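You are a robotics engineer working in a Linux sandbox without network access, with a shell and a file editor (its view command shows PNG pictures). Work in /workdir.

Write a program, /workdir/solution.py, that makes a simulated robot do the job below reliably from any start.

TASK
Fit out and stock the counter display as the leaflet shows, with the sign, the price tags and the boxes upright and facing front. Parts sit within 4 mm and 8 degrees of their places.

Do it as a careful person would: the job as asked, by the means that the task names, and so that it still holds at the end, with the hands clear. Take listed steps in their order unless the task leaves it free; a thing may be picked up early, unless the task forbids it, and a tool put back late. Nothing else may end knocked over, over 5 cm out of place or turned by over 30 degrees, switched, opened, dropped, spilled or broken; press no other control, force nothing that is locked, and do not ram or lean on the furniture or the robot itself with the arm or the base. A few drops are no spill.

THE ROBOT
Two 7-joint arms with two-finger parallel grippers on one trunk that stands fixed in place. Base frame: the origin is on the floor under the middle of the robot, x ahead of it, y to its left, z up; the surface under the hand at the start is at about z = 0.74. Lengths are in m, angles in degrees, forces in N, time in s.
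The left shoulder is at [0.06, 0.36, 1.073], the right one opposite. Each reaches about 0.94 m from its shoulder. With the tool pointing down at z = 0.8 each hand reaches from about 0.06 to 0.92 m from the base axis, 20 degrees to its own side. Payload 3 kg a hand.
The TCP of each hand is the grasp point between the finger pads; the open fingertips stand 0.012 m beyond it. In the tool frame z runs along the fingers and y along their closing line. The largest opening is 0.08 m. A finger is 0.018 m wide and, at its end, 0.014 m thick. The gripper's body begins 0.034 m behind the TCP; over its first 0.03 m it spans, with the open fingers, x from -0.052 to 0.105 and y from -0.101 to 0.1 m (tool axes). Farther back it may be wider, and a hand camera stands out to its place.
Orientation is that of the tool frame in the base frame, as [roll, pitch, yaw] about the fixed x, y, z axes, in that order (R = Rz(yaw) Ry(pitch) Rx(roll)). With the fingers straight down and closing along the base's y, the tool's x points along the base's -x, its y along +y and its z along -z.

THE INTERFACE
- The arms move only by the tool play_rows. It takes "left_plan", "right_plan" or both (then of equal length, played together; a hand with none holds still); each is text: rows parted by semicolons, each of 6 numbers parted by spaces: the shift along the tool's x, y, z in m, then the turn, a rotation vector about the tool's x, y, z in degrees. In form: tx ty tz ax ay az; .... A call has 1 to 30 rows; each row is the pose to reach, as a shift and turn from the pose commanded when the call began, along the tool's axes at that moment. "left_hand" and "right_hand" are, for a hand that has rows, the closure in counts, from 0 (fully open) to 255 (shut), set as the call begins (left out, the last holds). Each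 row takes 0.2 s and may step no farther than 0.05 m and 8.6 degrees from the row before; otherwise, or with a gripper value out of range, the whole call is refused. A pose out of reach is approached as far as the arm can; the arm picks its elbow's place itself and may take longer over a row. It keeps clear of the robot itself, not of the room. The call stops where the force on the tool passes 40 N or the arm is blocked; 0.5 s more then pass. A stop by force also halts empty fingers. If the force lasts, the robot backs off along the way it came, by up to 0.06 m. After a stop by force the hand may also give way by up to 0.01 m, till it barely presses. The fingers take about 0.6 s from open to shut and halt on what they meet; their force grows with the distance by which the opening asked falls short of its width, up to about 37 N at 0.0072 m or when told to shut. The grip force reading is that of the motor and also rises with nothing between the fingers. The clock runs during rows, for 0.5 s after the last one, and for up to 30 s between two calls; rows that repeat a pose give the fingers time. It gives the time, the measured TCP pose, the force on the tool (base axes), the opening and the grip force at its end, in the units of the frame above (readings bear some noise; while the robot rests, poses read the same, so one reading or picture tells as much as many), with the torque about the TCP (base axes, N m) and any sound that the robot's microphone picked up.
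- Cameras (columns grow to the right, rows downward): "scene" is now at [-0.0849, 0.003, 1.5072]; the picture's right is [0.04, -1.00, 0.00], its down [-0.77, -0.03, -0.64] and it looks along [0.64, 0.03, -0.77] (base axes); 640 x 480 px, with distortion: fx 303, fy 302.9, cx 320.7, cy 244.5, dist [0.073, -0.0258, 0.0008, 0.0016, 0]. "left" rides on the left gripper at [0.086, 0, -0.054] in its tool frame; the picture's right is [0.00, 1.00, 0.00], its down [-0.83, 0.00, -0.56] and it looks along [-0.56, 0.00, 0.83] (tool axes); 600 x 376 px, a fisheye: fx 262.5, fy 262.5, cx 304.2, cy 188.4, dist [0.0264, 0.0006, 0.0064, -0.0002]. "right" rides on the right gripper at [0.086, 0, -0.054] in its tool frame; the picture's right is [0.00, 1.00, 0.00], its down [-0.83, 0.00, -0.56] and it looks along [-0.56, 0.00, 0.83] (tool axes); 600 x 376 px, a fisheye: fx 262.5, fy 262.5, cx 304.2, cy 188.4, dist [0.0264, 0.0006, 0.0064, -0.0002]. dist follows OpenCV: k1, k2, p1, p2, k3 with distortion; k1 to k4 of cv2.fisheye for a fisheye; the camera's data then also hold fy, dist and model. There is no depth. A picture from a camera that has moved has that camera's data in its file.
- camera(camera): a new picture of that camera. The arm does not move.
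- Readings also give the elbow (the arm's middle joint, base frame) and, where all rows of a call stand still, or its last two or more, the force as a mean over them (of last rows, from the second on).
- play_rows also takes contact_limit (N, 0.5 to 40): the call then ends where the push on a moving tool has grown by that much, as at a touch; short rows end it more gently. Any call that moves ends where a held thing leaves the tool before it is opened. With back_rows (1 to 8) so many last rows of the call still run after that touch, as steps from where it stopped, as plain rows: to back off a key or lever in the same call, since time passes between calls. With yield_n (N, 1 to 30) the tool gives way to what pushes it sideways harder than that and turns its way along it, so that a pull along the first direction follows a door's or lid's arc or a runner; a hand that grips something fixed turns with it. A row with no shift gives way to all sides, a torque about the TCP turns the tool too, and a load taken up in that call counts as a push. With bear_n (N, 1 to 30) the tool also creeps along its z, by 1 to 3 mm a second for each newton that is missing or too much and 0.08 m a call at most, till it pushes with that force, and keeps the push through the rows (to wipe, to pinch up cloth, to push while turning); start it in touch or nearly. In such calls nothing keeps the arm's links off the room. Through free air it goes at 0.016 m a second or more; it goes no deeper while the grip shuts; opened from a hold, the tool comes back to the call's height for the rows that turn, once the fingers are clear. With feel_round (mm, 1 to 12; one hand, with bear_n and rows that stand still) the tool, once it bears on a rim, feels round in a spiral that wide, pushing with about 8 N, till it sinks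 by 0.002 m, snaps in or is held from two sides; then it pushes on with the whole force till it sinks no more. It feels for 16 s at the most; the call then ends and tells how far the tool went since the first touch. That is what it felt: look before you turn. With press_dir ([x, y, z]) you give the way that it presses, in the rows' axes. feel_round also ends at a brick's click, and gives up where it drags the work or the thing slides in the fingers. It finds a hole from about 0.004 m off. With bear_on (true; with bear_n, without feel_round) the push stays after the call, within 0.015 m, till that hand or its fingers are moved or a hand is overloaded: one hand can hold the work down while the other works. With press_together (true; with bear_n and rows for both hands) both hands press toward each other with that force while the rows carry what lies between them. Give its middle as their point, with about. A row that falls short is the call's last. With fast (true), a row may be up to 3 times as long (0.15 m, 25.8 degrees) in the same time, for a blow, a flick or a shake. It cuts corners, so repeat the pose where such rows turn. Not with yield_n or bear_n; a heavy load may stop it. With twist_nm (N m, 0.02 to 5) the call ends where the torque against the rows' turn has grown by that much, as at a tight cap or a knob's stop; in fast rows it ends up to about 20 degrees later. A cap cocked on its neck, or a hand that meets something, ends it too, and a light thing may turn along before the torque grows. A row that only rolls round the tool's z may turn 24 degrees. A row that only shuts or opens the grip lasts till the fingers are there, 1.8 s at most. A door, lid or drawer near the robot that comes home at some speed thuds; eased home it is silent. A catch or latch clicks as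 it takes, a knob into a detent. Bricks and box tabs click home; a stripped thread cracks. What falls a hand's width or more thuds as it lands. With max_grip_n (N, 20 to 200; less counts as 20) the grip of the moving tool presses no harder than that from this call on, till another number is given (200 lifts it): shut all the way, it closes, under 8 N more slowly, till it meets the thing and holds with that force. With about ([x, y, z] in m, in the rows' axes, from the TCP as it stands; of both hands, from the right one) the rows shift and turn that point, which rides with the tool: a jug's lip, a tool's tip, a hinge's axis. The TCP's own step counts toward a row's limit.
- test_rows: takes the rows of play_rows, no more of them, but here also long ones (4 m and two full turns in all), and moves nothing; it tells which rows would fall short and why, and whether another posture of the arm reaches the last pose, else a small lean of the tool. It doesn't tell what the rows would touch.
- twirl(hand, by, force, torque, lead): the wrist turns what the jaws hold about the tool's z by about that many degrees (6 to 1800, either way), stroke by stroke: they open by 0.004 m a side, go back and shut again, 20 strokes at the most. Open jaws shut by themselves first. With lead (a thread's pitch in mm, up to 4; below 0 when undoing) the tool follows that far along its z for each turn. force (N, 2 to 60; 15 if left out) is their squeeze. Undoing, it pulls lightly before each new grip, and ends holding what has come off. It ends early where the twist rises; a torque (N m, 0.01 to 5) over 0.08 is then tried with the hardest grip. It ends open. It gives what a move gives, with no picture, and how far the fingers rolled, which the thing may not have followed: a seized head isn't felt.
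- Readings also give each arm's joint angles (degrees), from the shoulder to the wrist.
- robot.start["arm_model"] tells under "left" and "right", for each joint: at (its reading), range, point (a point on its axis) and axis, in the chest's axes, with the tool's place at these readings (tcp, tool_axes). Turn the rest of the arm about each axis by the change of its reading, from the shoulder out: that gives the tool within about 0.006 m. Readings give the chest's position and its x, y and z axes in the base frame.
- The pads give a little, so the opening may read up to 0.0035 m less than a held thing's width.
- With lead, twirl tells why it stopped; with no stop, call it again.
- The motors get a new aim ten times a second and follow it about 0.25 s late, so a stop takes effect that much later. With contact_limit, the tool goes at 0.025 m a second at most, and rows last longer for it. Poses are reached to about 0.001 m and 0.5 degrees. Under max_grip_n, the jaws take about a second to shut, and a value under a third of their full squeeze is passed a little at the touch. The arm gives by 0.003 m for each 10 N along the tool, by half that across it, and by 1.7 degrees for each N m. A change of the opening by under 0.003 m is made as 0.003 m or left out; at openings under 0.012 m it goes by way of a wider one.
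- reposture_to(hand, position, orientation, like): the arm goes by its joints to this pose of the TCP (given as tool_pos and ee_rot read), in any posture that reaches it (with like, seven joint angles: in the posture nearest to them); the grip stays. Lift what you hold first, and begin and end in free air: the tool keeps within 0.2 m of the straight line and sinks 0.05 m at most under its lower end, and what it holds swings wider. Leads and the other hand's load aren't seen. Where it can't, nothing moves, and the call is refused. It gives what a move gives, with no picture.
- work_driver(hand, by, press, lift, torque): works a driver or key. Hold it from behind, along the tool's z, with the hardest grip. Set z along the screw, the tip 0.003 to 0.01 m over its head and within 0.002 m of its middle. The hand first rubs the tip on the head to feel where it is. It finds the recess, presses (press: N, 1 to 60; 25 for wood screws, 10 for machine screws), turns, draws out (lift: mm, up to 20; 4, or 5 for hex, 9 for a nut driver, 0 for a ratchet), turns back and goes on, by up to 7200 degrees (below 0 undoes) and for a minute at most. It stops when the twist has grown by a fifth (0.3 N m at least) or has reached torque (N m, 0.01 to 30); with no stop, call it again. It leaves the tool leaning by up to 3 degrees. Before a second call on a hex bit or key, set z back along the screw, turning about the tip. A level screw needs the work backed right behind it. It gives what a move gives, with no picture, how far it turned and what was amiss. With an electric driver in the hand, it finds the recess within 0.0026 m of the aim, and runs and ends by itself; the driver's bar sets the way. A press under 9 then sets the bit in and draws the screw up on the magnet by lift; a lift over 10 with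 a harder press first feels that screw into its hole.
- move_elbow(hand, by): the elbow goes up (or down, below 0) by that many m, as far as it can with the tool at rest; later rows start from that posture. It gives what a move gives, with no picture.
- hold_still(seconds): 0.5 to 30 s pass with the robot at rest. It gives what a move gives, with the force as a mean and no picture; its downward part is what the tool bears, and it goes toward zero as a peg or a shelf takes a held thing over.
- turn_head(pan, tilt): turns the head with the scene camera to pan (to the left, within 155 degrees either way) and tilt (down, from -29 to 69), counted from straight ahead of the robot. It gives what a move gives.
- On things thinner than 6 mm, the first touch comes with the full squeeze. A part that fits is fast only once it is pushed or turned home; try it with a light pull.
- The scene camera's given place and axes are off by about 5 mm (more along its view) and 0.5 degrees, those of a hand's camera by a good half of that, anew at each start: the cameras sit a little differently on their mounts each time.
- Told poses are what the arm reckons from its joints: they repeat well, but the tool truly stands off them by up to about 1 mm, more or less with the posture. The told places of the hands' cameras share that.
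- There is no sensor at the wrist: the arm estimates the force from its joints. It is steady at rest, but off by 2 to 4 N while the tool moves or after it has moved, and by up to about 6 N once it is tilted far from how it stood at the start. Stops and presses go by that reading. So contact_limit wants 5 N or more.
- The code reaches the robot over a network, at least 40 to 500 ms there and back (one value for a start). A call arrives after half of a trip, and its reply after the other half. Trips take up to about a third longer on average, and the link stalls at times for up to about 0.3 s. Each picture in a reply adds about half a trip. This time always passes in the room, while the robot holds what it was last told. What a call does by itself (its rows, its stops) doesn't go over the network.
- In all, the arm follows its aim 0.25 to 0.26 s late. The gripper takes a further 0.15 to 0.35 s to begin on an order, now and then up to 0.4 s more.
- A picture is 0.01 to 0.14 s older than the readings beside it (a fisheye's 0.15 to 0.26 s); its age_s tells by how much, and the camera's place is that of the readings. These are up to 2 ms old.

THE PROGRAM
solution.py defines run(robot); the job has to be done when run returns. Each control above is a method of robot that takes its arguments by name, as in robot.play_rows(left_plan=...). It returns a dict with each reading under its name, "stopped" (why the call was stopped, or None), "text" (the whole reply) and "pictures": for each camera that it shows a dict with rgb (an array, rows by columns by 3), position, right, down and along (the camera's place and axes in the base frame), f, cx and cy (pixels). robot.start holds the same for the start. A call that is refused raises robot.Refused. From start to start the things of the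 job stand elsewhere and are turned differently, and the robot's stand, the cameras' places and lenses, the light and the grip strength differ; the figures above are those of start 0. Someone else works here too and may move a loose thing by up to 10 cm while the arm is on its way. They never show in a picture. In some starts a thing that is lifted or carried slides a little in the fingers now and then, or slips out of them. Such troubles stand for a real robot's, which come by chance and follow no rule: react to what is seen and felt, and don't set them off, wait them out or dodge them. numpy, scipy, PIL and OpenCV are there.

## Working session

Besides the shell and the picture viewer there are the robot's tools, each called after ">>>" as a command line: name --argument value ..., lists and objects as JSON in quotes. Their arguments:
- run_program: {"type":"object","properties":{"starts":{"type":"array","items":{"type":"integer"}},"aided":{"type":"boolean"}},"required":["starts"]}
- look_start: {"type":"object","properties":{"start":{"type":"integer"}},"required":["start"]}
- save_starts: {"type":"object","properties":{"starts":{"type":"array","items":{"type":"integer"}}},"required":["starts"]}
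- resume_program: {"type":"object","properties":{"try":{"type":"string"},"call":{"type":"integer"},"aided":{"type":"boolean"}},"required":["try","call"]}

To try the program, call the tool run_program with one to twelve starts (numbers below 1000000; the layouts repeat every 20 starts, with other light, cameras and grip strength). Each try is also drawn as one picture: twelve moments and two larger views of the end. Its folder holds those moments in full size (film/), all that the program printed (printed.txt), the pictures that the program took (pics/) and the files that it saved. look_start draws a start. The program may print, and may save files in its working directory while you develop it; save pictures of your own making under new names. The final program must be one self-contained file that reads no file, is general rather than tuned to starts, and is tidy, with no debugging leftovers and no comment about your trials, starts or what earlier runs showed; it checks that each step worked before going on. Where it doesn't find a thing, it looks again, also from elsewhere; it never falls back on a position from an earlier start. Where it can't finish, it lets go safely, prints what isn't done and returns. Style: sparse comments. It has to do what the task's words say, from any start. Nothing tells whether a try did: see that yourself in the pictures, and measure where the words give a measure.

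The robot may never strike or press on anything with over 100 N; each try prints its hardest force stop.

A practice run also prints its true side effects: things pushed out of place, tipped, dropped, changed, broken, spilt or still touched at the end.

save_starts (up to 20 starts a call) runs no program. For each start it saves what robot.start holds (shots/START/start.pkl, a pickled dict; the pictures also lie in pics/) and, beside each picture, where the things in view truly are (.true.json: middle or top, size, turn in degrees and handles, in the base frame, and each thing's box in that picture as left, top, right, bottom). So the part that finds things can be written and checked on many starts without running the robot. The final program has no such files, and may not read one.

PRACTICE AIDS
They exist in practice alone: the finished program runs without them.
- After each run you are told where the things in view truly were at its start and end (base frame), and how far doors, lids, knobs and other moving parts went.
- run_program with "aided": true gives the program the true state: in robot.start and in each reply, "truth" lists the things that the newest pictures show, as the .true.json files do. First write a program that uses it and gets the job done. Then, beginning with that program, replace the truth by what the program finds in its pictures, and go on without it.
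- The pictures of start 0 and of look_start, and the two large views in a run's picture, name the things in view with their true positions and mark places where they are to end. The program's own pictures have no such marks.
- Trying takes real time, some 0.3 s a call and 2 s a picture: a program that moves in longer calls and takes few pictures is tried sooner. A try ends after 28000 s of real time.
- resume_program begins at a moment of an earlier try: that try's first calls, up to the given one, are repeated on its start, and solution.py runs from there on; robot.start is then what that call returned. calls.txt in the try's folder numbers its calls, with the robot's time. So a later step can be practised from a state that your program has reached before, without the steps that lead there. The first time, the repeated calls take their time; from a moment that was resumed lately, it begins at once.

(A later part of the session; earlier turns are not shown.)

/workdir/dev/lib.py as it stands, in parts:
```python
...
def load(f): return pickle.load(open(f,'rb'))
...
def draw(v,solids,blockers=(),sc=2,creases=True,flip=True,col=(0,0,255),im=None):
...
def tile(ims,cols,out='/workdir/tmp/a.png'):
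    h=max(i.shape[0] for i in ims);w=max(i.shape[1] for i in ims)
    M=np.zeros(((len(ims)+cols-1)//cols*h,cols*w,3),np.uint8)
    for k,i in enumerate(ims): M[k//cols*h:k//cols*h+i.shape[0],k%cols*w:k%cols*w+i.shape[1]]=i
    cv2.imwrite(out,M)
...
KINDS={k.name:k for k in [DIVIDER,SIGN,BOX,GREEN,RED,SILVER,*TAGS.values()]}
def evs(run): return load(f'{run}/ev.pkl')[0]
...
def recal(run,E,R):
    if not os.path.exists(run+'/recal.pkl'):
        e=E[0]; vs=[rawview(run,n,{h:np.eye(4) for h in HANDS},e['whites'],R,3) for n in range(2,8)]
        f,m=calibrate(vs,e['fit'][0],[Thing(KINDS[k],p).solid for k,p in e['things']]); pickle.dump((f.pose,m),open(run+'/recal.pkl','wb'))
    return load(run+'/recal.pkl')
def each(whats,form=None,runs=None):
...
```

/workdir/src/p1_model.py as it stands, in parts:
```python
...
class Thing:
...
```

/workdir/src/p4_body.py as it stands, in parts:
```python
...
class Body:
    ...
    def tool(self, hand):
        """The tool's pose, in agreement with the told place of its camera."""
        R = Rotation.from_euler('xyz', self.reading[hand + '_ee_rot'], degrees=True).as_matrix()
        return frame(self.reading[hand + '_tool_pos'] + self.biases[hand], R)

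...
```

>>> run_program --starts '[40,47,48,49,54,59]' --aided true

```text
start 40: the program ran to its end; ended at 1075 s after 573 calls; force stops 0; side effects: none; picture: runs/012_start40/film.png
truly, at the start (base frame, m): counter display middle [0.699, -0.027, 0.797], turned 1.0 degrees; white price tag middle [0.353, -0.029, 0.779], turned -93.0 degrees; red price tag middle [0.366, 0.19, 0.779], turned -93.0 degrees; yellow price tag middle [0.347, -0.139, 0.779], turned -93.0 degrees; green price tag middle [0.359, 0.08, 0.779], turned -93.0 degrees; shelf divider middle [0.424, 0.197, 0.784], turned -93.0 degrees; shelf divider middle [0.404, -0.153, 0.784], turned -93.0 degrees; header sign middle [0.414, 0.022, 0.825], turned -93.0 degrees; mini cling film roll middle [0.412, 0.369, 0.767], turned 2.0 degrees; mini cling film roll middle [0.413, 0.457, 0.767], turned -2.0 degrees; mini cling film roll middle [0.413, 0.545, 0.767], turned 1.0 degrees; mini cling film box middle [0.637, 0.348, 0.766], turned 1.0 degrees; mini cling film box middle [0.638, 0.423, 0.766], turned -1.0 degrees; mini cling film box middle [0.638, 0.498, 0.766], turned 0.0 degrees; mini cling film box middle [0.638, 0.573, 0.766], turned -2.0 degrees; snack bag roll middle [0.418, -0.309, 0.767], turned -177.0 degrees
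truly, at the end (base frame, m): counter display middle [0.699, -0.027, 0.797], turned 1.0 degrees; white price tag middle [0.59, -0.176, 0.777], turned 2.0 degrees; red price tag middle [0.814, -0.171, 0.777], turned 1.0 degrees; yellow price tag middle [0.586, -0.028, 0.838], turned 1.0 degrees; green price tag middle [0.812, -0.023, 0.838], turned 1.0 degrees; shelf divider middle [0.701, -0.1, 0.798], turned 91.0 degrees; shelf divider middle [0.697, 0.047, 0.859], turned -89.0 degrees; header sign middle [0.696, 0.12, 0.9], turned 1.0 degrees; mini cling film roll middle [0.412, 0.369, 0.767], turned 2.0 degrees; mini cling film roll middle [0.413, 0.457, 0.767], turned -2.0 degrees; mini cling film roll middle [0.413, 0.545, 0.767], turned 1.0 degrees; mini cling film box middle [0.584, 0.078, 0.847], turned 1.0 degrees; mini cling film box middle [0.584, 0.079, 0.892], turned 1.0 degrees; mini cling film box middle [0.586, 0.013, 0.892], turned 1.0 degrees; mini cling film box middle [0.586, 0.013, 0.847], turned 2.0 degrees; snack bag roll middle [0.418, -0.309, 0.767], turned -177.0 degrees
green roll, top: no hand can take it there
green roll, top: no hand can take it there
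green roll, top: no hand can take it there
green roll, top: no hand can take it there
green roll, top: no hand can take it there
green roll, top: no hand can take it there
green roll, top: no hand can take it there
Stopping: gave up on the green roll, top
Not done: green roll, top; red roll, back; red roll, front; silver roll, back; silver roll, front; red roll, top; silver roll, top

start 47: the program ran to its end; ended at 631 s after 385 calls; force stops 0; side effects: none; picture: runs/012_start47/film.png
truly, at the start (base frame, m): counter display middle [0.741, 0.135, 0.797], turned 2.0 degrees; white price tag middle [0.305, 0.071, 0.779], turned -89.0 degrees; red price tag middle [0.302, 0.291, 0.779], turned -89.0 degrees; yellow price tag middle [0.306, -0.039, 0.779], turned -89.0 degrees; green price tag middle [0.303, 0.181, 0.779], turned -89.0 degrees; shelf divider middle [0.36, 0.301, 0.784], turned -89.0 degrees; shelf divider middle [0.364, -0.049, 0.784], turned -89.0 degrees; header sign middle [0.362, 0.126, 0.825], turned -89.0 degrees; mini cling film roll middle [0.401, 0.457, 0.767], turned 1.0 degrees; mini cling film roll middle [0.403, 0.544, 0.767], turned -3.0 degrees; mini cling film roll middle [0.405, 0.632, 0.767], turned 0.0 degrees; mini cling film box middle [0.625, 0.431, 0.766], turned 0.0 degrees; mini cling film box middle [0.627, 0.506, 0.766], turned -2.0 degrees; mini cling film box middle [0.629, 0.581, 0.766], turned -1.0 degrees; mini cling film box middle [0.631, 0.656, 0.766], turned -3.0 degrees; snack bag roll middle [0.467, -0.212, 0.767], turned -177.0 degrees
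truly, at the end (base frame, m): counter display middle [0.741, 0.135, 0.797], turned 2.0 degrees; white price tag middle [0.635, -0.016, 0.777], turned 2.0 degrees; red price tag middle [0.302, 0.29, 0.779], turned -89.0 degrees; yellow price tag middle [0.629, 0.132, 0.838], turned 2.0 degrees; green price tag middle [0.853, 0.141, 0.838], turned 2.0 degrees; shelf divider middle [0.738, 0.209, 0.859], turned 92.0 degrees; shelf divider middle [0.744, 0.062, 0.798], turned -88.0 degrees; header sign middle [0.736, 0.282, 0.9], turned 2.0 degrees; mini cling film roll middle [0.401, 0.457, 0.767], turned 1.0 degrees; mini cling film roll middle [0.403, 0.544, 0.767], turned -3.0 degrees; mini cling film roll middle [0.405, 0.632, 0.767], turned 0.0 degrees; mini cling film box middle [0.625, 0.431, 0.766], turned 0.0 degrees; mini cling film box middle [0.627, 0.506, 0.766], turned -2.0 degrees; mini cling film box middle [0.629, 0.581, 0.766], turned -1.0 degrees; mini cling film box middle [0.631, 0.656, 0.766], turned -3.0 degrees; snack bag roll middle [0.467, -0.212, 0.767], turned -177.0 degrees
red tag: the fingers met something
red tag: play_rows was refused (row 1 steps farther than a row can; nothing moved)
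red tag: play_rows was refused (row 1 steps farther than a row can; nothing moved)
red tag: play_rows was refused (row 1 steps farther than a row can; nothing moved)
red tag: play_rows was refused (row 1 steps farther than a row can; nothing moved)
red tag: play_rows was refused (row 1 steps farther than a row can; nothing moved)
red tag: play_rows was refused (row 1 steps farther than a row can; nothing moved)
red tag: play_rows was refused (row 1 steps farther than a row can; nothing moved)
Stopping: gave up on the red tag
Not done: red tag; box, back; box, front; box, top back; box, top front; green roll, back; green roll, front; green roll, top; red roll, back; red roll, front; silver roll, back; silver roll, front; red roll, top; silver roll, top

start 48: the program ran to its end; ended at 1023 s after 487 calls; force stops 1, the hardest at 41 N; side effects: none; picture: runs/012_start48/film.png
truly, at the start (base frame, m): counter display middle [0.723, 0.112, 0.797], turned -8.0 degrees; white price tag middle [0.355, 0.069, 0.779], turned -91.0 degrees; red price tag middle [0.358, 0.289, 0.779], turned -91.0 degrees; yellow price tag middle [0.353, -0.041, 0.779], turned -91.0 degrees; green price tag middle [0.356, 0.179, 0.779], turned -91.0 degrees; shelf divider middle [0.416, 0.298, 0.784], turned -91.0 degrees; shelf divider middle [0.411, -0.052, 0.784], turned -91.0 degrees; header sign middle [0.413, 0.123, 0.825], turned -91.0 degrees; mini cling film roll middle [0.429, 0.453, 0.767], turned 5.0 degrees; mini cling film roll middle [0.426, 0.541, 0.767], turned 1.0 degrees; mini cling film roll middle [0.422, 0.629, 0.767], turned 4.0 degrees; mini cling film box middle [0.655, 0.442, 0.766], turned 4.0 degrees; mini cling film box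 middle [0.652, 0.517, 0.766], turned 2.0 degrees; mini cling film box middle [0.649, 0.592, 0.766], turned 3.0 degrees; mini cling film box middle [0.645, 0.667, 0.766], turned 1.0 degrees; snack bag roll middle [0.416, -0.204, 0.767], turned -180.0 degrees
truly, at the end (base frame, m): counter display middle [0.723, 0.112, 0.797], turned -8.0 degrees; white price tag middle [0.591, -0.017, 0.777], turned -8.0 degrees; red price tag middle [0.815, -0.049, 0.777], turned -8.0 degrees; yellow price tag middle [0.612, 0.128, 0.838], turned -8.0 degrees; green price tag middle [0.835, 0.098, 0.838], turned -8.0 degrees; shelf divider middle [0.734, 0.186, 0.859], turned -98.0 degrees; shelf divider middle [0.713, 0.04, 0.798], turned -98.0 degrees; header sign middle [0.744, 0.256, 0.9], turned -8.0 degrees; mini cling film roll middle [0.429, 0.453, 0.767], turned 5.0 degrees; mini cling film roll middle [0.426, 0.541, 0.767], turned 1.0 degrees; mini cling film roll middle [0.422, 0.629, 0.767], turned 4.0 degrees; mini cling film box middle [0.627, 0.234, 0.847], turned -8.0 degrees; mini cling film box middle [0.63, 0.236, 0.892], turned -10.0 degrees; mini cling film box middle [0.618, 0.172, 0.892], turned -8.0 degrees; mini cling film box middle [0.618, 0.171, 0.847], turned -8.0 degrees; snack bag roll middle [0.416, -0.204, 0.767], turned -180.0 degrees
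red tag: stopped in row 3 (right hand): the force on the tool passed its limit at 41 N (the readings are from after the stop); the commanded pose is now the measured one
green roll, back: no hand can take it there
green roll, back: no hand can take it there
green roll, back: no hand can take it there
green roll, back: no hand can take it there
green roll, back: no hand can take it there
green roll, back: no hand can take it there
green roll, back: no hand can take it there
green roll, back: no hand can take it there
Stopping: gave up on the green roll, back
Not done: green roll, back; green roll, front; green roll, top; red roll, back; red roll, front; silver roll, back; silver roll, front; red roll, top; silver roll, top

start 49: the program ran to its end; ended at 1422 s after 724 calls; force stops 0; side effects: none; picture: runs/012_start49/film.png
truly, at the start (base frame, m): counter display middle [0.631, 0.111, 0.797], turned -90.0 degrees; white price tag middle [0.367, 0.069, 0.779], turned -90.0 degrees; red price tag middle [0.368, 0.289, 0.779], turned -90.0 degrees; yellow price tag middle [0.367, -0.041, 0.779], turned -90.0 degrees; green price tag middle [0.368, 0.179, 0.779], turned -90.0 degrees; shelf divider middle [0.426, 0.299, 0.784], turned -90.0 degrees; shelf divider middle [0.425, -0.051, 0.784], turned -90.0 degrees; header sign middle [0.425, 0.124, 0.825], turned -90.0 degrees; mini cling film roll middle [0.463, 0.45, 0.767], turned 3.0 degrees; mini cling film roll middle [0.462, 0.538, 0.767], turned -1.0 degrees; mini cling film roll middle [0.46, 0.626, 0.767], turned 2.0 degrees; mini cling film box middle [0.689, 0.434, 0.766], turned 2.0 degrees; mini cling film box middle [0.687, 0.509, 0.766], turned 0.0 degrees; mini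 cling film box middle [0.686, 0.584, 0.766], turned 2.0 degrees; mini cling film box middle [0.685, 0.659, 0.766], turned 0.0 degrees; snack bag roll middle [0.499, -0.198, 0.767], turned -178.0 degrees
truly, at the end (base frame, m): counter display middle [0.631, 0.111, 0.797], turned -90.0 degrees; white price tag middle [0.485, 0.223, 0.777], turned -90.0 degrees; red price tag middle [0.484, -0.001, 0.777], turned -90.0 degrees; yellow price tag middle [0.633, 0.223, 0.838], turned -90.0 degrees; green price tag middle [0.632, -0.001, 0.838], turned -90.0 degrees; shelf divider middle [0.557, 0.111, 0.798], turned 0.0 degrees; shelf divider middle [0.706, 0.111, 0.859], turned -180.0 degrees; header sign middle [0.778, 0.111, 0.9], turned -90.0 degrees; mini cling film roll middle [0.589, 0.225, 0.787], turned -90.0 degrees; mini cling film roll middle [0.558, 0.224, 0.82], turned -90.0 degrees; mini cling film roll middle [0.526, 0.223, 0.787], turned -90.0 degrees; mini cling film box middle [0.675, 0.224, 0.892], turned -90.0 degrees; mini cling film box middle [0.675, 0.224, 0.847], turned -90.0 degrees; mini cling film box middle [0.736, 0.224, 0.892], turned -90.0 degrees; mini cling film box middle [0.738, 0.223, 0.847], turned -90.0 degrees; snack bag roll middle [0.589, -0.003, 0.787], turned -90.0 degrees
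The display is fitted out and stocked.

start 54: the program ran to its end; ended at 1274 s after 691 calls; force stops 0; side effects: none; picture: runs/012_start54/film.png
truly, at the start (base frame, m): counter display middle [0.69, 0.01, 0.797], turned -91.0 degrees; white price tag middle [0.431, -0.029, 0.779], turned -90.0 degrees; red price tag middle [0.431, 0.191, 0.779], turned -90.0 degrees; yellow price tag middle [0.431, -0.139, 0.779], turned -90.0 degrees; green price tag middle [0.431, 0.081, 0.779], turned -90.0 degrees; shelf divider middle [0.489, 0.201, 0.784], turned -90.0 degrees; shelf divider middle [0.489, -0.149, 0.784], turned -90.0 degrees; header sign middle [0.489, 0.026, 0.825], turned -90.0 degrees; mini cling film roll middle [0.515, 0.365, 0.767], turned 1.0 degrees; mini cling film roll middle [0.517, 0.453, 0.767], turned -3.0 degrees; mini cling film roll middle [0.518, 0.541, 0.767], turned 0.0 degrees; mini cling film box middle [0.74, 0.341, 0.766], turned 0.0 degrees; mini cling film box middle [0.741, 0.416, 0.766], turned -2.0 degrees; mini cling film box middle [0.743, 0.491, 0.766], turned 0.0 degrees; mini cling film box middle [0.744, 0.566, 0.766], turned -2.0 degrees; snack bag roll middle [0.528, -0.3, 0.767], turned -179.0 degrees
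truly, at the end (base frame, m): counter display middle [0.69, 0.01, 0.797], turned -91.0 degrees; white price tag middle [0.546, 0.124, 0.777], turned -91.0 degrees; red price tag middle [0.542, -0.101, 0.777], turned -91.0 degrees; yellow price tag middle [0.694, 0.123, 0.838], turned -91.0 degrees; green price tag middle [0.69, -0.102, 0.838], turned -91.0 degrees; shelf divider middle [0.764, 0.008, 0.859], turned -1.0 degrees; shelf divider middle [0.617, 0.011, 0.798], turned 179.0 degrees; header sign middle [0.837, 0.008, 0.9], turned -91.0 degrees; mini cling film roll middle [0.65, 0.124, 0.787], turned -91.0 degrees; mini cling film roll middle [0.619, 0.123, 0.821], turned -91.0 degrees; mini cling film roll middle [0.587, 0.124, 0.787], turned -91.0 degrees; mini cling film box middle [0.735, 0.122, 0.892], turned -91.0 degrees; mini cling film box middle [0.735, 0.122, 0.847], turned -91.0 degrees; mini cling film box middle [0.799, 0.12, 0.892], turned -92.0 degrees; snack bag roll middle [0.583, -0.102, 0.787], turned -91.0 degrees; snack bag roll middle [0.615, -0.102, 0.82], turned -91.0 degrees
The display is fitted out and stocked.

start 59: the program ran to its end; ended at 1347 s after 770 calls; force stops 0; side effects: none; picture: runs/012_start59/film.png
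truly, at the start (base frame, m): counter display middle [0.706, 0.05, 0.797], turned -91.0 degrees; white price tag middle [0.433, -0.024, 0.779], turned -83.0 degrees; red price tag middle [0.408, 0.194, 0.779], turned -83.0 degrees; yellow price tag middle [0.446, -0.134, 0.779], turned -83.0 degrees; green price tag middle [0.421, 0.085, 0.779], turned -83.0 degrees; shelf divider middle [0.465, 0.211, 0.784], turned -83.0 degrees; shelf divider middle [0.505, -0.137, 0.784], turned -83.0 degrees; header sign middle [0.485, 0.037, 0.825], turned -83.0 degrees; mini cling film roll middle [0.515, 0.374, 0.767], turned 2.0 degrees; mini cling film roll middle [0.515, 0.462, 0.767], turned -2.0 degrees; mini cling film roll middle [0.515, 0.55, 0.767], turned 1.0 degrees; mini cling film box middle [0.74, 0.354, 0.766], turned 1.0 degrees; mini cling film box middle [0.74, 0.429, 0.766], turned -1.0 degrees; mini cling film box middle [0.74, 0.504, 0.766], turned 1.0 degrees; mini cling film box middle [0.74, 0.579, 0.766], turned -1.0 degrees; snack bag roll middle [0.566, -0.327, 0.767], turned -179.0 degrees
truly, at the end (base frame, m): counter display middle [0.706, 0.05, 0.797], turned -91.0 degrees; white price tag middle [0.561, 0.164, 0.777], turned -91.0 degrees; red price tag middle [0.558, -0.061, 0.777], turned -91.0 degrees; yellow price tag middle [0.709, 0.163, 0.838], turned -91.0 degrees; green price tag middle [0.705, -0.062, 0.838], turned -91.0 degrees; shelf divider middle [0.781, 0.049, 0.859], turned 179.0 degrees; shelf divider middle [0.632, 0.051, 0.798], turned 179.0 degrees; header sign middle [0.851, 0.048, 0.9], turned -91.0 degrees; mini cling film roll middle [0.665, 0.163, 0.787], turned -91.0 degrees; mini cling film roll middle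 [0.634, 0.163, 0.82], turned -91.0 degrees; mini cling film roll middle [0.602, 0.162, 0.787], turned -91.0 degrees; mini cling film box middle [0.75, 0.162, 0.892], turned -91.0 degrees; mini cling film box middle [0.75, 0.162, 0.847], turned -91.0 degrees; mini cling film box middle [0.815, 0.161, 0.892], turned -93.0 degrees; snack bag roll middle [0.663, -0.063, 0.787], turned -91.0 degrees; snack bag roll middle [0.599, -0.062, 0.787], turned -91.0 degrees
upper divider: the display is not where it was
The display is fitted out and stocked.
```

```bash
cd /workdir && python3 dev/anom.py '012_*' | cut -c1-200 | awk '!seen[$0]++' | head -190
```

```text
== 012_start40
white tag: l c1.0 s-0 cam-1 ln0 rl0 rel[0 0] t=376
  post p54 #245 sup0.74 [-2.1 -3.0 -0.0 0.0 -0.0 0.2] e0.56 true[1.6 3.6 0.3] y0 t0
  again p55 #247 sup0.69 [-0.9 -1.7 -2.4 -0.0 -0.1 0.2] e0.45 true[0.5 2.2 2.6] y0 t0
green roll, back: l c10.5 s61 cam+1 ln9 rl-21 rel[1 4] t=806
  near p93 #455 sup0.78 [-4.4 0.5 0.1 -0.0 -0.0 0.4] e0.25
  near p95 #464 sup0.78 [-4.5 0.5 0.1 -0.0 -0.0 0.4] e0.31
green roll, front: r c6.5 s-53 cam+1 ln-4 rl17 rel[-4 6] t=887
  again p101 #496 sup0.89 [-4.1 -0.0 -0.4 -0.0 -0.4 -0.0] e0.94
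  post p106 #524 sup0.58 [-0.2 -0.2 0.0 0.0 -0.1 0.5] e0.95
green roll, top: r c8.0 s-39 cam-1 ln0 rl24 rel[-9 11] t=958
  post p112 #557 sup0.60 [-1.5 -0.4 0.0 0.0 0.3 0.0] e0.44
  again p113 #559 sup0.61 [6.3 0.2 -2.5 -0.0 2.3 0.3] e0.62
  note p113 #559 MISPLACED [6.3 0.2 -2.5 -0.0 2.3 0.3]
  note p113 #559 SETBACK no hand can take it there
  note p114 #561 MISPLACED [5.6 0.1 -2.4 0.0 2.4 0.5]
  note p114 #561 SETBACK no hand can take it there
  note p115 #563 MISPLACED [5.3 0.1 -2.3 0.0 2.5 0.5]
  note p115 #563 SETBACK no hand can take it there
  note p116 #565 MISPLACED [5.5 0.3 -2.2 0.0 2.5 0.5]
  note p116 #565 SETBACK no hand can take it there
  note p117 #567 MISPLACED [5.7 0.3 -2.2 0.0 2.6 0.6]
  note p117 #567 SETBACK no hand can take it there
  note p118 #569 MISPLACED [5.5 -0.0 -2.1 0.0 2.6 0.6]
  note p118 #569 SETBACK no hand can take it there
  note p119 #571 MISPLACED [5.5 0.2 -2.0 0.0 2.6 0.5]
  note p119 #571 SETBACK no hand can take it there
real 652 s cpu 123
== 012_start47
sign: l c1.5 s-25 cam-1 ln-0 rl0 rel[0 0] t=209
  post p33 #143 sup0.73 [0.7 3.5 0.1 -0.0 0.1 0.7] e0.81 true[-0.7 -0.6 2.2] y-1 t2
  again p34 #145 sup0.72 [1.2 3.7 0.4 -0.0 -0.8 0.3] e0.63 true[-1.2 -0.9 2.0] y-1 t2
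  note p34 #145 MISPLACED [1.2 3.7 0.4 -0.0 -0.8 0.3]
sign: l c1.4 s-25 cam-1 ln0 rl0 rel[0 0] t=275
  post p35 #147 sup0.75 [0.1 -0.2 0.1 -0.0 0.3 0.2] e0.81 true[-1.3 -0.7 1.9] y-1 t2
  post p41 #178 sup0.88 [1.3 0.5 0.1 -0.0 0.0 -0.2] e1.00 true[0.7 0.2 2.3] y-0 t0
green tag: l c4.5 s9 cam+1 ln18 rl0 rel[0 -0] t=376
  watch p53 #234 op2.5 F[-2.3 -3.1 1.3] true[2.2 0.6 1.0] y0 t0 d[-0.8 -0.1 -0.3 -0.2 0.0 0.2]
red tag: r c5.6 s-23 cam+1 ln21 rl0 rel[0 0] t=502
REFUSED reposture_to it found no way there; nothing moved
  note p64 #298 SETBACK the fingers met something
red tag: r c5.7 s-25 cam+1 ln20 rl0 rel[0 0] t=522
REFUSED play_rows row 1 steps farther than a row can; nothing moved
  note p66 #310 SETBACK play_rows was refused (row 1 steps farther than a row can; nothing moved)
red tag: r c5.7 s-25 cam+1 ln20 rl0 rel[0 0] t=536
  note p68 #322 SETBACK play_rows was refused (row 1 steps farther than a row can; nothing moved)
red tag: r c5.8 s-25 cam+1 ln20 rl0 rel[0 0] t=550
  note p70 #334 SETBACK play_rows was refused (row 1 steps farther than a row can; nothing moved)
red tag: r c5.8 s-25 cam+1 ln20 rl0 rel[0 0] t=563
  note p72 #346 SETBACK play_rows was refused (row 1 steps farther than a row can; nothing moved)
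red tag: r c5.8 s-25 cam+1 ln20 rl0 rel[0 0] t=577
  note p74 #358 SETBACK play_rows was refused (row 1 steps farther than a row can; nothing moved)
red tag: r c5.8 s-25 cam+1 ln20 rl0 rel[0 0] t=590
  note p76 #370 SETBACK play_rows was refused (row 1 steps farther than a row can; nothing moved)
red tag: r c5.8 s-25 cam+1 ln20 rl0 rel[0 0] t=603
  note p78 #382 SETBACK play_rows was refused (row 1 steps farther than a row can; nothing moved)
real 367 s cpu 55
== 012_start48
sign: l c1.2 s-25 cam-1 ln-0 rl0 rel[0 -0] t=251
  watch p30 #130 op2.5 F[0.0 -0.2 -1.5] true[2.8 -0.2 0.2] y-0 t0 d[-3.7 -0.0 -0.1 0.0 0.2 0.0]
  down p32 #143 short29.3 F[-1.9 -0.5 2.9] stopped in row 8 (left hand):  q[10 25 -2 97 1 58 0]
  down p32 #144 short28.6 F[-1.2 0.3 2.4] stopped in row 6 (left hand):  q[10 25 -2 97 1 58 0]
  down p33 #153 short29.1 F[-1.4 0.1 2.2] stopped in row 7 (left hand):  q[10 25 -2 97 1 58 -0]
  down p33 #154 short29.2 F[-1.7 -0.2 2.9] stopped in row 5 (left hand):  q[10 25 -2 97 1 58 -1]
  post p35 #168 sup0.96 [0.6 -2.7 -0.0 0.0 -0.0 0.1] e0.93 true[-0.6 1.2 2.3] y-0 t2
red tag: r c2.2 s-6 cam+1 ln13 rl0 rel[-0 0] t=563
  watch p60 #294 op2.2 F[-1.3 -2.0 -0.7] true[0.1 0.2 -9.7] y-0 t6 d[-0.8 0.0 -0.2 0.1 0.0 0.2]
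  watch p61 #300 op2.2 F[-0.1 1.3 -1.9] true[-0.1 -2.1 -15.0] y-0 t8 d[-1.1 0.2 -0.3 0.1 0.0 0.1]
  watch p62 #304 op2.2 F[6.2 0.2 19.2] true[-6.9 -1.4 -16.5] y0 t12 d[3.1 -0.2 0.7 0.1 -0.1 0.2]
   #307 STOP stopped in row 3 (right hand): the force on the tool passed its limit at 41 N (the readings are from after the stop); the commanded pose is now the measured 
  note p62 #307 CARRY stopped in row 3 (right hand): the force on the tool passed its limit at 41 N (the readings are from after the stop); the commanded pose is now the 
   #308 hold_still right [3.9, 68.9, 35.9, 59.0, -50.2, 54.3, -126.7]
  note p62 #317 SETBACK stopped in row 3 (right hand): the force on the tool passed its limit at 41 N (the readings are from after the stop); the commanded pose is now th
red tag: r c2.3 s-6 cam+1 ln13 rl0 rel[-0 0] t=654
  pre p63 #321 sup0.27 [0.3 -1.7 -0.0 -0.0 0.0 1.7] e0.29 true[-4.4 2.8 8.1] y-2 t15
  again p64 #324 sup0.81 [-5.0 0.5 5.7 -0.0 12.1 -0.3] e0.82 true[0.9 0.4 2.4] y0 t15
red tag: r c2.3 s-6 cam+1 ln13 rl0 rel[-0 0] t=667
  pre p65 #327 sup0.93 [-0.1 0.2 0.0 -0.0 0.3 -0.8] e0.88 true[1.0 0.3 2.3] y1 t15
  gripped p67 #339 op2.5 F[-1.0 -0.9 -0.8] true[1.0 0.4 2.4] y0 t15 d[-0.0 -0.0 0.0 0.0 -0.0 -0.0]
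  watch p68 #341 op2.5 F[-1.4 -0.2 -3.1] true[2.5 1.1 1.9] y-0 t15 d[-1.6 0.1 -0.3 0.1 0.0 0.2]
  watch p69 #347 op2.5 F[1.4 0.4 -3.7] true[2.8 -1.9 3.0] y-0 t2 d[-1.7 0.3 -0.4 0.2 0.0 0.2]
  watch p70 #351 op2.5 F[0.1 0.8 -2.3] true[2.5 -1.9 3.0] y-0 t2 d[-1.9 0.2 -0.4 0.1 0.0 0.2]
box, top front: l c3.1 s-32 cam-1 ln0 rl0 rel[-0 0] t=927
  note p95 #486 SETBACK no hand can take it there
real 777 s cpu 277
== 012_start49
sign: l c1.1 s-25 cam-1 ln-0 rl0 rel[0 0] t=222
  watch p32 #131 op2.7 F[-1.2 -0.5 0.1] true[-2.2 0.9 -0.1] y0 t0 d[0.9 0.3 0.0 0.2 -0.1 0.2]
green tag: r c1.2 s0 cam+1 ln-0 rl0 rel[0 0] t=340
  down p46 #207 short16.2 F[0.2 -0.4 -0.2] stopped in row 5 (right hand): q[37 36 -5 98 5 46 -61]
red tag: r c1.4 s0 cam+1 ln-0 rl0 rel[0 0] t=480
  down p60 #284 short16.6 F[-0.4 -0.3 1.5] stopped in row 6 (right hand): q[3 33 35 124 -35 32 -25]
box, front: l c3.9 s-32 cam-1 ln0 rl0 rel[0 0] t=615
  pre p68 #324 sup0.91 [0.6 -1.0 -0.0 0.0 -0.3 0.2] e1.00 true[-0.7 2.5 -0.3] y-0 t0
box, top front: l c5.4 s-86 cam-1 ln9 rl0 rel[0 0] t=732
  pre p80 #388 sup0.87 [0.0 -0.8 0.0 -0.0 -0.4 0.3] e0.82 true[0.3 2.3 -0.3] y-0 t0
green roll, front: r c2.7 s50 cam+1 ln0 rl-1 rel[-1 1] t=858
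  again p93 #455 sup0.88 [-3.3 -0.0 -0.3 0.0 0.8 0.2] e0.96
red roll, top: r c2.1 s24 cam+1 ln-0 rl11 rel[-0 6] t=1276
  again p130 #660 sup0.88 [-2.9 0.0 0.2 -0.0 -0.7 -0.1] e0.95
  watch p134 #678 op41.8 F[-0.7 -1.4 -2.9] true[1.3 33.0 -118.9] y0 t74 d[0.0 0.0 0.0 -0.0 0.0 0.0]
  post p135 #687 sup0.69 [0.3 1.6 -0.1 -0.0 -0.2 0.3] e0.95 true[0.9 30.9 -33.0] y-0 t74
silver roll, top: l c3.1 s-24 cam-1 ln0 rl15 rel[-6 7] t=1348
  again p137 #693 sup0.94 [-3.3 0.1 1.0 0.0 0.4 0.2] e0.99 true[-0.1 0.6 -0.7] y-0 t45
  gripped p139 #705 op45.6 F[-0.1 -1.3 0.0] true[-0.1 0.6 -0.8] y-0 t45 d[0.0 0.0 0.0 0.0 -0.0 -0.0]
  watch p140 #707 op45.6 F[0.6 -1.9 -2.8] true[-0.5 -0.2 -0.8] y-0 t45 d[0.0 0.0 0.0 0.0 -0.0 -0.0]
  watch p141 #712 op45.6 F[-1.4 -0.9 -2.9] true[-1.0 0.1 -1.0] y-0 t29 d[0.0 0.0 0.0 0.0 -0.0 -0.0]
  post p142 #723 sup0.85 [-0.0 1.4 -0.0 -0.0 -0.2 -0.1] e0.84 true[-1.0 0.1 -0.1] y0 t31
real 796 s cpu 101
== 012_start54
sign: r c7.5 s89 cam+1 ln-32 rl0 rel[0 0] t=206
  post p33 #138 sup0.97 [-1.1 0.3 0.0 -0.0 0.1 -0.0] e1.00 true[1.4 0.7 2.4] y-0 t0
silver roll, back: l c8.6 s-72 cam-1 ln4 rl33 rel[-9 9] t=1030
  watch p119 #582 op45.6 F[-1.5 -0.5 -3.9] true[-0.1 0.4 -5.7] y1 t74 d[-0.5 0.0 -0.5 -0.0 2.1 0.1]
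  slide p120 #588 m0.76 [0.1 -1.8 3.3]
  watch p120 #588 op45.6 F[-2.3 -2.2 -3.5] true[0.8 3.1 -3.5] y1 t43 d[-0.7 0.1 -2.3 -0.0 3.3 0.1]
  down p120 #591 short4.8 F[-0.9 -2.2 -1.4] stopped in row 10 (left hand): q[44 44 -39 125 -51 -28 -16]
  post p121 #597 sup0.92 [-0.4 1.1 0.1 0.0 0.0 0.1] e0.92 true[-0.2 -0.3 1.6] y-0 t60
silver roll, top: l c3.0 s-24 cam-1 ln0 rl15 rel[-5 6] t=1213
real 748 s cpu 98
== 012_start59
  note p14 #37 scan red tag [ 0.48 -0.32  0.78]
  note p15 #39 scan red tag [ 0.48 -0.48  0.78]
  note p17 #44 scan red tag [ 0.47 -0.39  0.78]
  note p18 #46 scan red tag [ 0.47 -0.48  0.78]
  note p20 #51 scan red tag [ 0.48 -0.49  0.78]
  note p21 #53 scan red tag [ 0.48 -0.4   0.78]
  note p22 #56 scan red tag [0.4  0.   0.77]
upper divider: l c1.0 s-4 cam+1 ln2 rl0 rel[0 0] t=110
  sight p28 #81 sup0.36/583 [-0.3 0.5 0.6 0.0]
  note p28 #81 CARRY the display is not where it was
   #82 hold_still right [-45.8, -34.8, 0.7, 140.2, 0.5, 74.5, -45.3]
  note p28 #91 SETBACK the display is not where it was
sign: l c10.2 s-89 cam-1 ln40 rl0 rel[0 0] t=349
  post p56 #222 sup0.97 [-0.1 -1.8 -0.1 -0.0 0.5 0.2] e0.95 true[0.5 1.4 2.2] y-1 t2
green tag: l c1.1 s-2 cam-1 ln-3 rl0 rel[0 0] t=461
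  down p69 #282 short16.4 F[0.4 -0.9 -0.2] stopped in row 7 (left hand):  q[35 57 -3 60 -1 65 -57]
white tag: l c1.1 s-0 cam-1 ln0 rl0 rel[0 0] t=514
  post p77 #322 sup0.74 [-0.6 -2.4 -0.0 0.0 -0.1 -0.0] e0.54 true[0.7 3.7 0.3] y-0 t0
red tag: l c1.3 s1 cam-1 ln-3 rl0 rel[0 0] t=565
  down p83 #351 short15.3 F[-0.5 -1.2 -0.5] stopped in row 7 (left hand):  q[40 40 1 101 -4 40 -47]
green roll, front: r c3.2 s50 cam+1 ln-0 rl1 rel[-2 2] t=887
  again p116 #520 sup0.87 [-3.3 0.0 0.3 -0.0 0.2 0.1] e0.94
red roll, back: r c5.9 s71 cam+1 ln-0 rl27 rel[-5 10] t=1000
  slide p132 #600 m0.76 [-1.2 2.0 5.2]
  watch p132 #600 op42.1 F[1.6 -0.2 -0.8] true[-0.4 0.4 4.4] y1 t47 d[0.4 0.2 -8.3 0.0 5.1 0.1]
  post p133 #610 sup0.69 [0.3 -0.3 0.1 -0.0 0.3 -0.5] e1.00 true[0.6 2.5 1.3] y0 t72
silver roll, front: l c3.1 s-51 cam-1 ln0 rl7 rel[-4 4] t=1174
  slide p150 #694 m0.89 [-0.2 -0.3 3.3]
  watch p150 #694 op45.5 F[0.9 0.1 -1.1] true[-0.1 0.8 -1.2] y0 t84 d[-0.2 0.0 -2.6 -0.0 3.3 0.1]
  post p151 #704 sup0.72 [2.0 -0.1 0.1 -0.0 -0.0 -0.2] e0.84 true[-0.4 0.8 1.3] y-0 t89
silver roll, top: l c3.1 s-27 cam-1 ln0 rl15 rel[-5 7] t=1284
  slide p162 #758 m0.72 [0.1 1.7 4.2]
  watch p162 #758 op45.5 F[0.8 -0.5 -0.7] true[-0.4 -0.2 -0.1] y-1 t30 d[-0.6 0.0 -3.6 0.0 4.2 0.1]
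  post p163 #769 sup0.66 [0.6 1.4 -0.1 -0.0 0.2 0.2] e0.92 true[-0.3 0.3 0.4] y-1 t49
real 767 s cpu 104
```

```bash
cd /workdir && python3 - <<'EOF'
exec(open('/workdir/dev/lib.py').read())
E,R=load('runs/012_start47/ev.pkl')
for c,name,kw,r in R:
    if 283<=c<=312:
        h=kw.get('hand') or ('left' if 'left_plan' in kw else 'right')
        rows=kw.get(h+'_plan','').split(';')
        print(c,name,h[0],len(rows),rows[-1][:50],np.array(r[h+'_tool_pos'])*1000,np.array(r[h+'_joint angles']).round(),r['stopped'],[l for l in r['text'].split('\n') if 'short' in l or 'reach' in l or 'clear' in l])
print(R[-1][3]['text'])
print(R[0][3].keys())
EOF
grep -n "calibrated" runs/012*/log.txt | cut -c1-150; sed -n '/^sign/,/^yellow/p' runs/012_start48/log.txt | cut -c1-150
```

```text
283 play_rows r 7  0.00171 0.00006 -0.03496 -0.00000 0.00000 0.00000 [633.8 -14.4 826.4] [  28.   39.    4.  101.   -6.   38. -147.] None []
284 play_rows r 5  -0.01787 0.06825 -0.07121 0.09994 -2.50000 -0.000 [615.2 -83.7 896.6] [  21.   25.    6.  111.   -3.   44. -154.] None []
285 play_rows r 6  0.00000 0.00000 0.00000 0.00000 0.00000 0.00000 [615.2 -83.6 896.5] [  21.   25.    6.  111.   -3.   44. -154.] None []
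287 play_rows r 18  -0.36699 -0.40697 -0.00100 0.08158 0.23544 91.350 [245.8 306.4 899. ] [ 25.  66.  71.  88. -64.  74.  13.] None ['right hand out of reach, approached as far as the arm can: row 16 (row 16: the arm would meet the other arm; short by 0.012 m and 2.0 degrees)']
290 play_rows r 6  0.00000 -0.00000 0.00000 0.00000 0.00000 -0.00000 [245.9 306.2 898.9] [ 25.  66.  71.  88. -64.  74.  13.] None []
291 play_rows r 5  -0.00616 -0.05546 0.06084 -0.47048 20.76479 1.992 [245.9 306.2 898.8] [ 25.  66.  71.  88. -64.  74.  13.] None ['right hand out of reach, approached as far as the arm can: row 1 (row 1: the arm would meet the other arm; short by 0.032 m and 7.0 degrees)']
292 play_rows r 11  -0.00616 -0.05546 0.06074 -0.47048 20.76479 1.992 [245.9 306.2 898.8] [ 25.  66.  71.  88. -64.  74.  13.] None ['right hand out of reach, approached as far as the arm can: row 1 (row 1: the arm would meet the other arm; short by 0.009 m and 2.0 degrees)']
293 play_rows r 11  -0.00616 -0.05546 0.06074 -0.47048 20.76479 1.992 [245.9 306.2 898.9] [ 25.  66.  71.  88. -64.  74.  13.] None ['right hand out of reach, approached as far as the arm can: row 1 (row 1: the arm would meet the other arm; short by 0.009 m and 2.0 degrees)']
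294 play_rows r 11  -0.00616 -0.05546 0.06084 -0.47048 20.76479 1.992 [245.9 306.2 898.9] [ 25.  66.  71.  88. -64.  74.  13.] None ['right hand out of reach, approached as far as the arm can: row 1 (row 1: the arm would meet the other arm; short by 0.009 m and 2.0 degrees)']
296 play_rows r 16  -0.00340 -0.02953 0.05480 -0.25092 11.07456 1.062 [254.5 307.4 881.5] [ 24.  90.  92.  83. -89.  96.  15.] None ['right hand out of reach, approached as far as the arm can: row 6 (row 6: the arm would meet the other arm; short by 0.004 m and 1.0 degrees)']
297 play_rows r 15  -0.01094 -0.04661 0.08491 -0.61093 17.16691 1.866 [254.5 307.4 881.7] [ 24.  90.  92.  83. -89.  96.  15.] None ['right hand out of reach, approached as far as the arm can: row 1 (row 1: the arm would meet the other arm; short by 0.047 m and 8.0 degrees)']
298 play_rows r 4  0.00192 0.00858 -0.01714 -0.09674 -3.50025 -0.090 [246.4 306.3 898.5] [ 22.  86.  91.  87. -86.  91.  16.] None []
299 play_rows r 3  -0.00559 0.01193 -0.00111 0.09821 -0.10176 2.0333 [238.8 309.6 899.9] [ 23.  85.  90.  87. -85.  90.  18.] None ['right hand out of reach, approached as far as the arm can: row 1 (row 1: the arm would meet the other arm; short by 0.004 m and 1.0 degrees)']
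301 play_rows r 6  0.00000 0.00000 0.00000 0.00000 -0.00000 -0.00000 [238.5 309.6 899.7] [ 23.  85.  90.  87. -85.  90.  18.] None []
303 play_rows r 6  0.00000 0.00000 0.00000 0.00000 0.00000 -0.00000 [238.5 309.6 899.7] [ 23.  85.  90.  87. -85.  90.  18.] None []
304 play_rows r 5  -0.00572 -0.06281 0.06146 0.01284 20.21186 0.4996 [238.5 309.6 899.7] [ 23.  85.  90.  87. -85.  90.  18.] None ['right hand out of reach, approached as far as the arm can: row 1 (row 1: the arm would meet the other arm; short by 0.033 m and 7.0 degrees)']
305 play_rows r 11  -0.00572 -0.06281 0.06146 0.01284 20.21186 0.4996 [238.5 309.6 899.7] [ 23.  85.  90.  87. -85.  90.  18.] None ['right hand out of reach, approached as far as the arm can: row 1 (row 1: the arm would meet the other arm; short by 0.01 m and 2.0 degrees)']
306 play_rows r 11  -0.00572 -0.06281 0.06146 0.01284 20.21186 0.4996 [238.5 309.6 899.7] [ 23.  85.  90.  87. -85.  90.  18.] None ['right hand out of reach, approached as far as the arm can: row 1 (row 1: the arm would meet the other arm; short by 0.01 m and 2.0 degrees)']
307 play_rows r 11  -0.00572 -0.06281 0.06146 0.01284 20.21186 0.4996 [238.5 309.6 899.7] [ 23.  85.  90.  87. -85.  90.  18.] None ['right hand out of reach, approached as far as the arm can: row 1 (row 1: the arm would meet the other arm; short by 0.01 m and 2.0 degrees)']
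309 play_rows r 16  -0.00295 -0.03251 0.05340 0.00663 10.43193 0.2578 [238.5 309.6 899.7] [ 23.  85.  90.  87. -85.  90.  18.] None ['right hand out of reach, approached as far as the arm can: row 1 (row 1: the arm would meet the other arm; short by 0.003 m and 1.0 degrees)']
311 play_rows r 3  -0.00196 0.00416 0.00017 0.10000 -0.00043 0.48708 [238.5 309.6 899.7] [ 23.  85.  90.  87. -85.  90.  18.] None ['right hand out of reach, approached as far as the arm can: row 1 (row 1: the arm would meet the other arm; short by 0.005 m and 1.0 degrees)']
t: 630.7
left_tool_pos: [0.3209, 0.6212, 1.1497]
left_ee_rot: [179.9, -0.1, 179.9]
left_ft_force: [0.2, -1.7, -0.3]
left_torque: [0.28, -0.01, -0.04]
left_opening: 0.08
left_grasp_force: 0.0
left_joint angles: [-46.0, -34.5, 0.8, 140.1, 0.4, 74.4, -45.5]
left_elbow: [-0.0159, 0.2791, 1.3801]
right_tool_pos: [0.3197, -0.6194, 1.15]
right_ee_rot: [-179.7, -0.4, -180.0]
right_ft_force: [-0.8, 3.1, 0.3]
right_torque: [-0.21, -0.11, -0.03]
right_opening: 0.0285
right_grasp_force: 0.1
right_joint angles: [-46.3, -34.9, 1.4, 140.2, 0.3, 74.7, -45.3]
right_elbow: [-0.017, -0.2769, 1.379]
chest position: [-0.0002, 0.0001, 1.0729]
chest axes: [[1.0, -0.0001, 0.0001], [0.0001, 1.0, 0.0], [-0.0001, 0.0, 1.0]]
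head pan, tilt: [0.1, 50.1]
dict_keys(['stopped', 'text', 't', 'left_tool_pos', 'left_ee_rot', 'left_ft_force', 'left_mean force', 'left_torque', 'left_opening', 'left_grasp_force', 'left_joint angles', 'left_elbow', 'right_tool_pos', 'right_ee_rot', 'right_ft_force', 'right_mean force', 'right_torque', 'right_opening', 'right_grasp_force', 'right_joint angles', 'right_elbow', "left joints allow a turn about the tool's z of", 'chest position', 'chest axes', 'head pan, tilt', 'truth'])
runs/012_start40/log.txt:2:  calibrated p7 #21 0.75 [699.2 -28.0 738.7] 1.5 ([0.699, -0.027, 0.797], 1.0)
runs/012_start47/log.txt:4:  calibrated p7 #21 0.72 [740.4 134.0 738.4] 2.4 ([0.741, 0.135, 0.797], 2.0)
runs/012_start48/log.txt:3:  calibrated p7 #20 0.72 [723.6 111.6 738.5] -8.1 ([0.723, 0.112, 0.797], -8.0)
runs/012_start49/log.txt:2:  calibrated p7 #20 0.72 [629.6 110.5 739.1] -90.0 ([0.631, 0.111, 0.797], -90.0)
runs/012_start54/log.txt:5:  calibrated p7 #24 0.80 [688.8 10.4 738.3] -90.8 ([0.69, 0.01, 0.797], -91.0)
runs/012_start59/log.txt:1:  calibrated p7 #19 0.78 [704.1 50.1 738.6] -90.6 ([0.706, 0.05, 0.797], -91.0)
runs/012_start59/log.txt:29:  calibrated p35 #112 0.78 [704.1 50.0 738.7] -90.6 ([0.706, 0.05, 0.797], -91.0)
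sign: l c1.2 s-25 cam-1 ln-0 rl0 rel[0 -0] t=251
   #114 reposture_to right [-46.0, -34.9, 0.6, 140.1, 0.1, 74.6, -45.6]
  pre p27 #116 sup0.99 [0.3 -0.0 -0.1 0.0 0.1 0.1] e1.00 true[-0.4 -0.5 0.1] y-0 t0
  near p28 #122 sup1.00 [-0.1 -0.3 -0.0 0.0 -0.0 -0.1] e1.00 true[-0.3 -0.2 0.2] y-0 t0
  gripped p29 #128 op2.5 F[0.2 -0.5 -0.1] true[-0.3 -0.1 0.1] y-0 t0 d[0.0 0.0 0.0 -0.0 0.0 0.0]
  watch p30 #130 op2.5 F[0.0 -0.2 -1.5] true[2.8 -0.2 0.2] y-0 t0 d[-3.7 -0.0 -0.1 0.0 0.2 0.0]
  watch p31 #135 op2.5 F[-0.7 -1.0 0.2] true[-1.2 -0.4 0.4] y-0 t1 d[0.0 -0.0 -0.0 0.0 0.0 0.1]
  sight p31 #135 sup0.82/353 [0.5 0.2 0.2 -0.1]
  watch p32 #139 op2.5 F[-0.2 -0.4 -0.6] true[-1.1 0.2 0.2] y-0 t0 d[0.1 -0.0 -0.0 0.0 -0.0 0.1]
  sight p32 #139 sup0.83/362 [0.5 -0.1 0.1 -0.1]
  down p32 #143 short29.3 F[-1.9 -0.5 2.9] stopped in row 8 (left hand):  q[10 25 -2 97 1 58 0]
  down p32 #144 short28.6 F[-1.2 0.3 2.4] stopped in row 6 (left hand):  q[10 25 -2 97 1 58 0]
  watch p33 #149 op2.5 F[0.1 -1.3 0.5] true[-1.6 0.1 0.1] y-0 t0 d[0.4 -0.0 -0.0 0.0 -0.0 0.1]
  sight p33 #149 sup0.82/358 [0.6 -0.2 0.1 -0.1]
  down p33 #153 short29.1 F[-1.4 0.1 2.2] stopped in row 7 (left hand):  q[10 25 -2 97 1 58 -0]
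  down p33 #154 short29.2 F[-1.7 -0.2 2.9] stopped in row 5 (left hand):  q[10 25 -2 97 1 58 -1]
  watch p34 #159 op2.5 F[0.5 -0.2 -0.1] true[-1.7 0.1 0.3] y-0 t0 d[0.6 -0.0 0.0 0.0 -0.0 0.1]
  sight p34 #159 sup0.86/377 [0.7 -0.1 0.1 -0.1]
  down p34 #163 short4.2 F[0.1 -0.1 8.6]  q[10 27 -2 97 1 56 -0]
  post p35 #168 sup0.96 [0.6 -2.7 -0.0 0.0 -0.0 0.1] e0.93 true[-0.6 1.2 2.3] y-0 t2
yellow tag: l c1.0 s-0 cam-1 ln0 rl0 rel[0 0] t=360
```

```bash
cd /workdir && python3 - <<'EOF'
exec(open('/workdir/dev/lib.py').read())
for r in sorted(glob.glob('runs/01[01]_*')):
    if os.path.exists(r+'/recal.pkl'): print(r, load(r+'/recal.pkl')[0][2,3]*1000, evs(r)[0]['fit'][0][2,3]*1000)
ims=[]
for e,v in each(('gripped','watch'),runs=['/workdir/runs/012_start48']):
    if 59<=e['pic']<=62:
        k=KINDS[e['kind']]; T=v.tool@inv(e['grip'])
        im=draw(v,[Thing(k,T).solid],sc=3,flip=False)
        ims.append(np.ascontiguousarray(im[240:1128,600:1230][::-1,::-1]))
tile(ims,4)
E,R=load('runs/012_start48/ev.pkl')
for c,name,kw,r in R:
    if 288<=c<=308:
        h=kw.get('hand') or ('left' if 'left_plan' in kw else 'right')
        rows=kw.get(h+'_plan','').split(';')
        print(c,name,h[0],len(rows),np.array(r[h+'_tool_pos'])*1000,np.array(r[h+'_joint angles']).round(),r[h+'_opening'],r[h+'_grasp_force'],[l[:150] for l in r['text'].split('\n') if 'short' in l or 'reach' in l or 'clear' in l])
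EOF
```

```text
runs/010_start13 738.1518030180844 739.260241637732
runs/011_start41 738.6141876134194 740.0504558632958
runs/011_start42 738.4065001130464 739.3372132998776
runs/011_start43 739.2290146070142 740.1514410965518
runs/011_start44 739.422574107362 740.2600696571909
runs/011_start45 738.8377557824234 740.122383850273
runs/011_start46 739.211271819519 739.9736157575003
288 play_rows r 3 [357.3 295.4 795.6] [ 47.  65.  33.  64. -37.  74.  -7.] 0.029 0.1 []
289 play_rows r 3 [356.2 295.6 796.8] [ 47.  64.  33.  64. -36.  74.  -7.] 0.029 0.0 []
290 play_rows r 3 [356.2 295.2 795.5] [ 47.  65.  33.  64. -36.  74.  -7.] 0.029 0.1 []
291 play_rows r 6 [356.3 295.3 795.7] [ 47.  65.  33.  63. -36.  74.  -7.] 0.0025 37.4 []
293 play_rows r 6 [356.2 295.7 830.9] [ 46.  62.  34.  64. -35.  76.  -7.] 0.0022 37.0 []
295 play_rows r 14 [664.6 130.3 996.4] [ 19.  55.  41.  56. -40.  79. -86.] 0.0022 36.3 []
296 play_rows r 13 [809.1 -49.  829.9] [   3.   68.   37.   59.  -50.   55. -127.] 0.0022 37.5 []
297 play_rows r 3 [808.7 -47.8 828.4] [   3.   68.   37.   59.  -51.   55. -127.] 0.0022 36.8 []
298 play_rows r 3 [809.1 -48.6 829.4] [   3.   68.   37.   59.  -50.   55. -128.] 0.0022 36.8 []
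299 play_rows r 3 [809.  -48.1 828.2] [   3.   68.   37.   58.  -50.   55. -128.] 0.0022 37.5 []
301 play_rows r 4 [808.2 -45.8 819.9] [   4.   69.   36.   58.  -50.   55. -127.] 0.0022 36.4 []
302 play_rows r 3 [810.1 -46.2 818.3] [   4.   70.   36.   57.  -50.   55. -127.] 0.0022 37.0 []
303 play_rows r 3 [810.2 -46.5 817.8] [   4.   70.   36.   58.  -51.   54. -127.] 0.0022 37.0 []
305 play_rows r 3 [807.6 -47.  817.8] [   3.   69.   36.   60.  -51.   53. -126.] 0.0022 37.0 []
306 play_rows r 3 [805.1 -45.5 817. ] [   4.   69.   36.   59.  -50.   54. -127.] 0.0023 36.8 []
307 play_rows r 3 [804.2 -45.5 815.1] [   4.   69.   36.   59.  -50.   54. -127.] 0.0023 36.8 []
308 hold_still r 1 [804.3 -45.5 815.1] [   4.   69.   36.   59.  -50.   54. -127.] 0.0023 36.7 []
```

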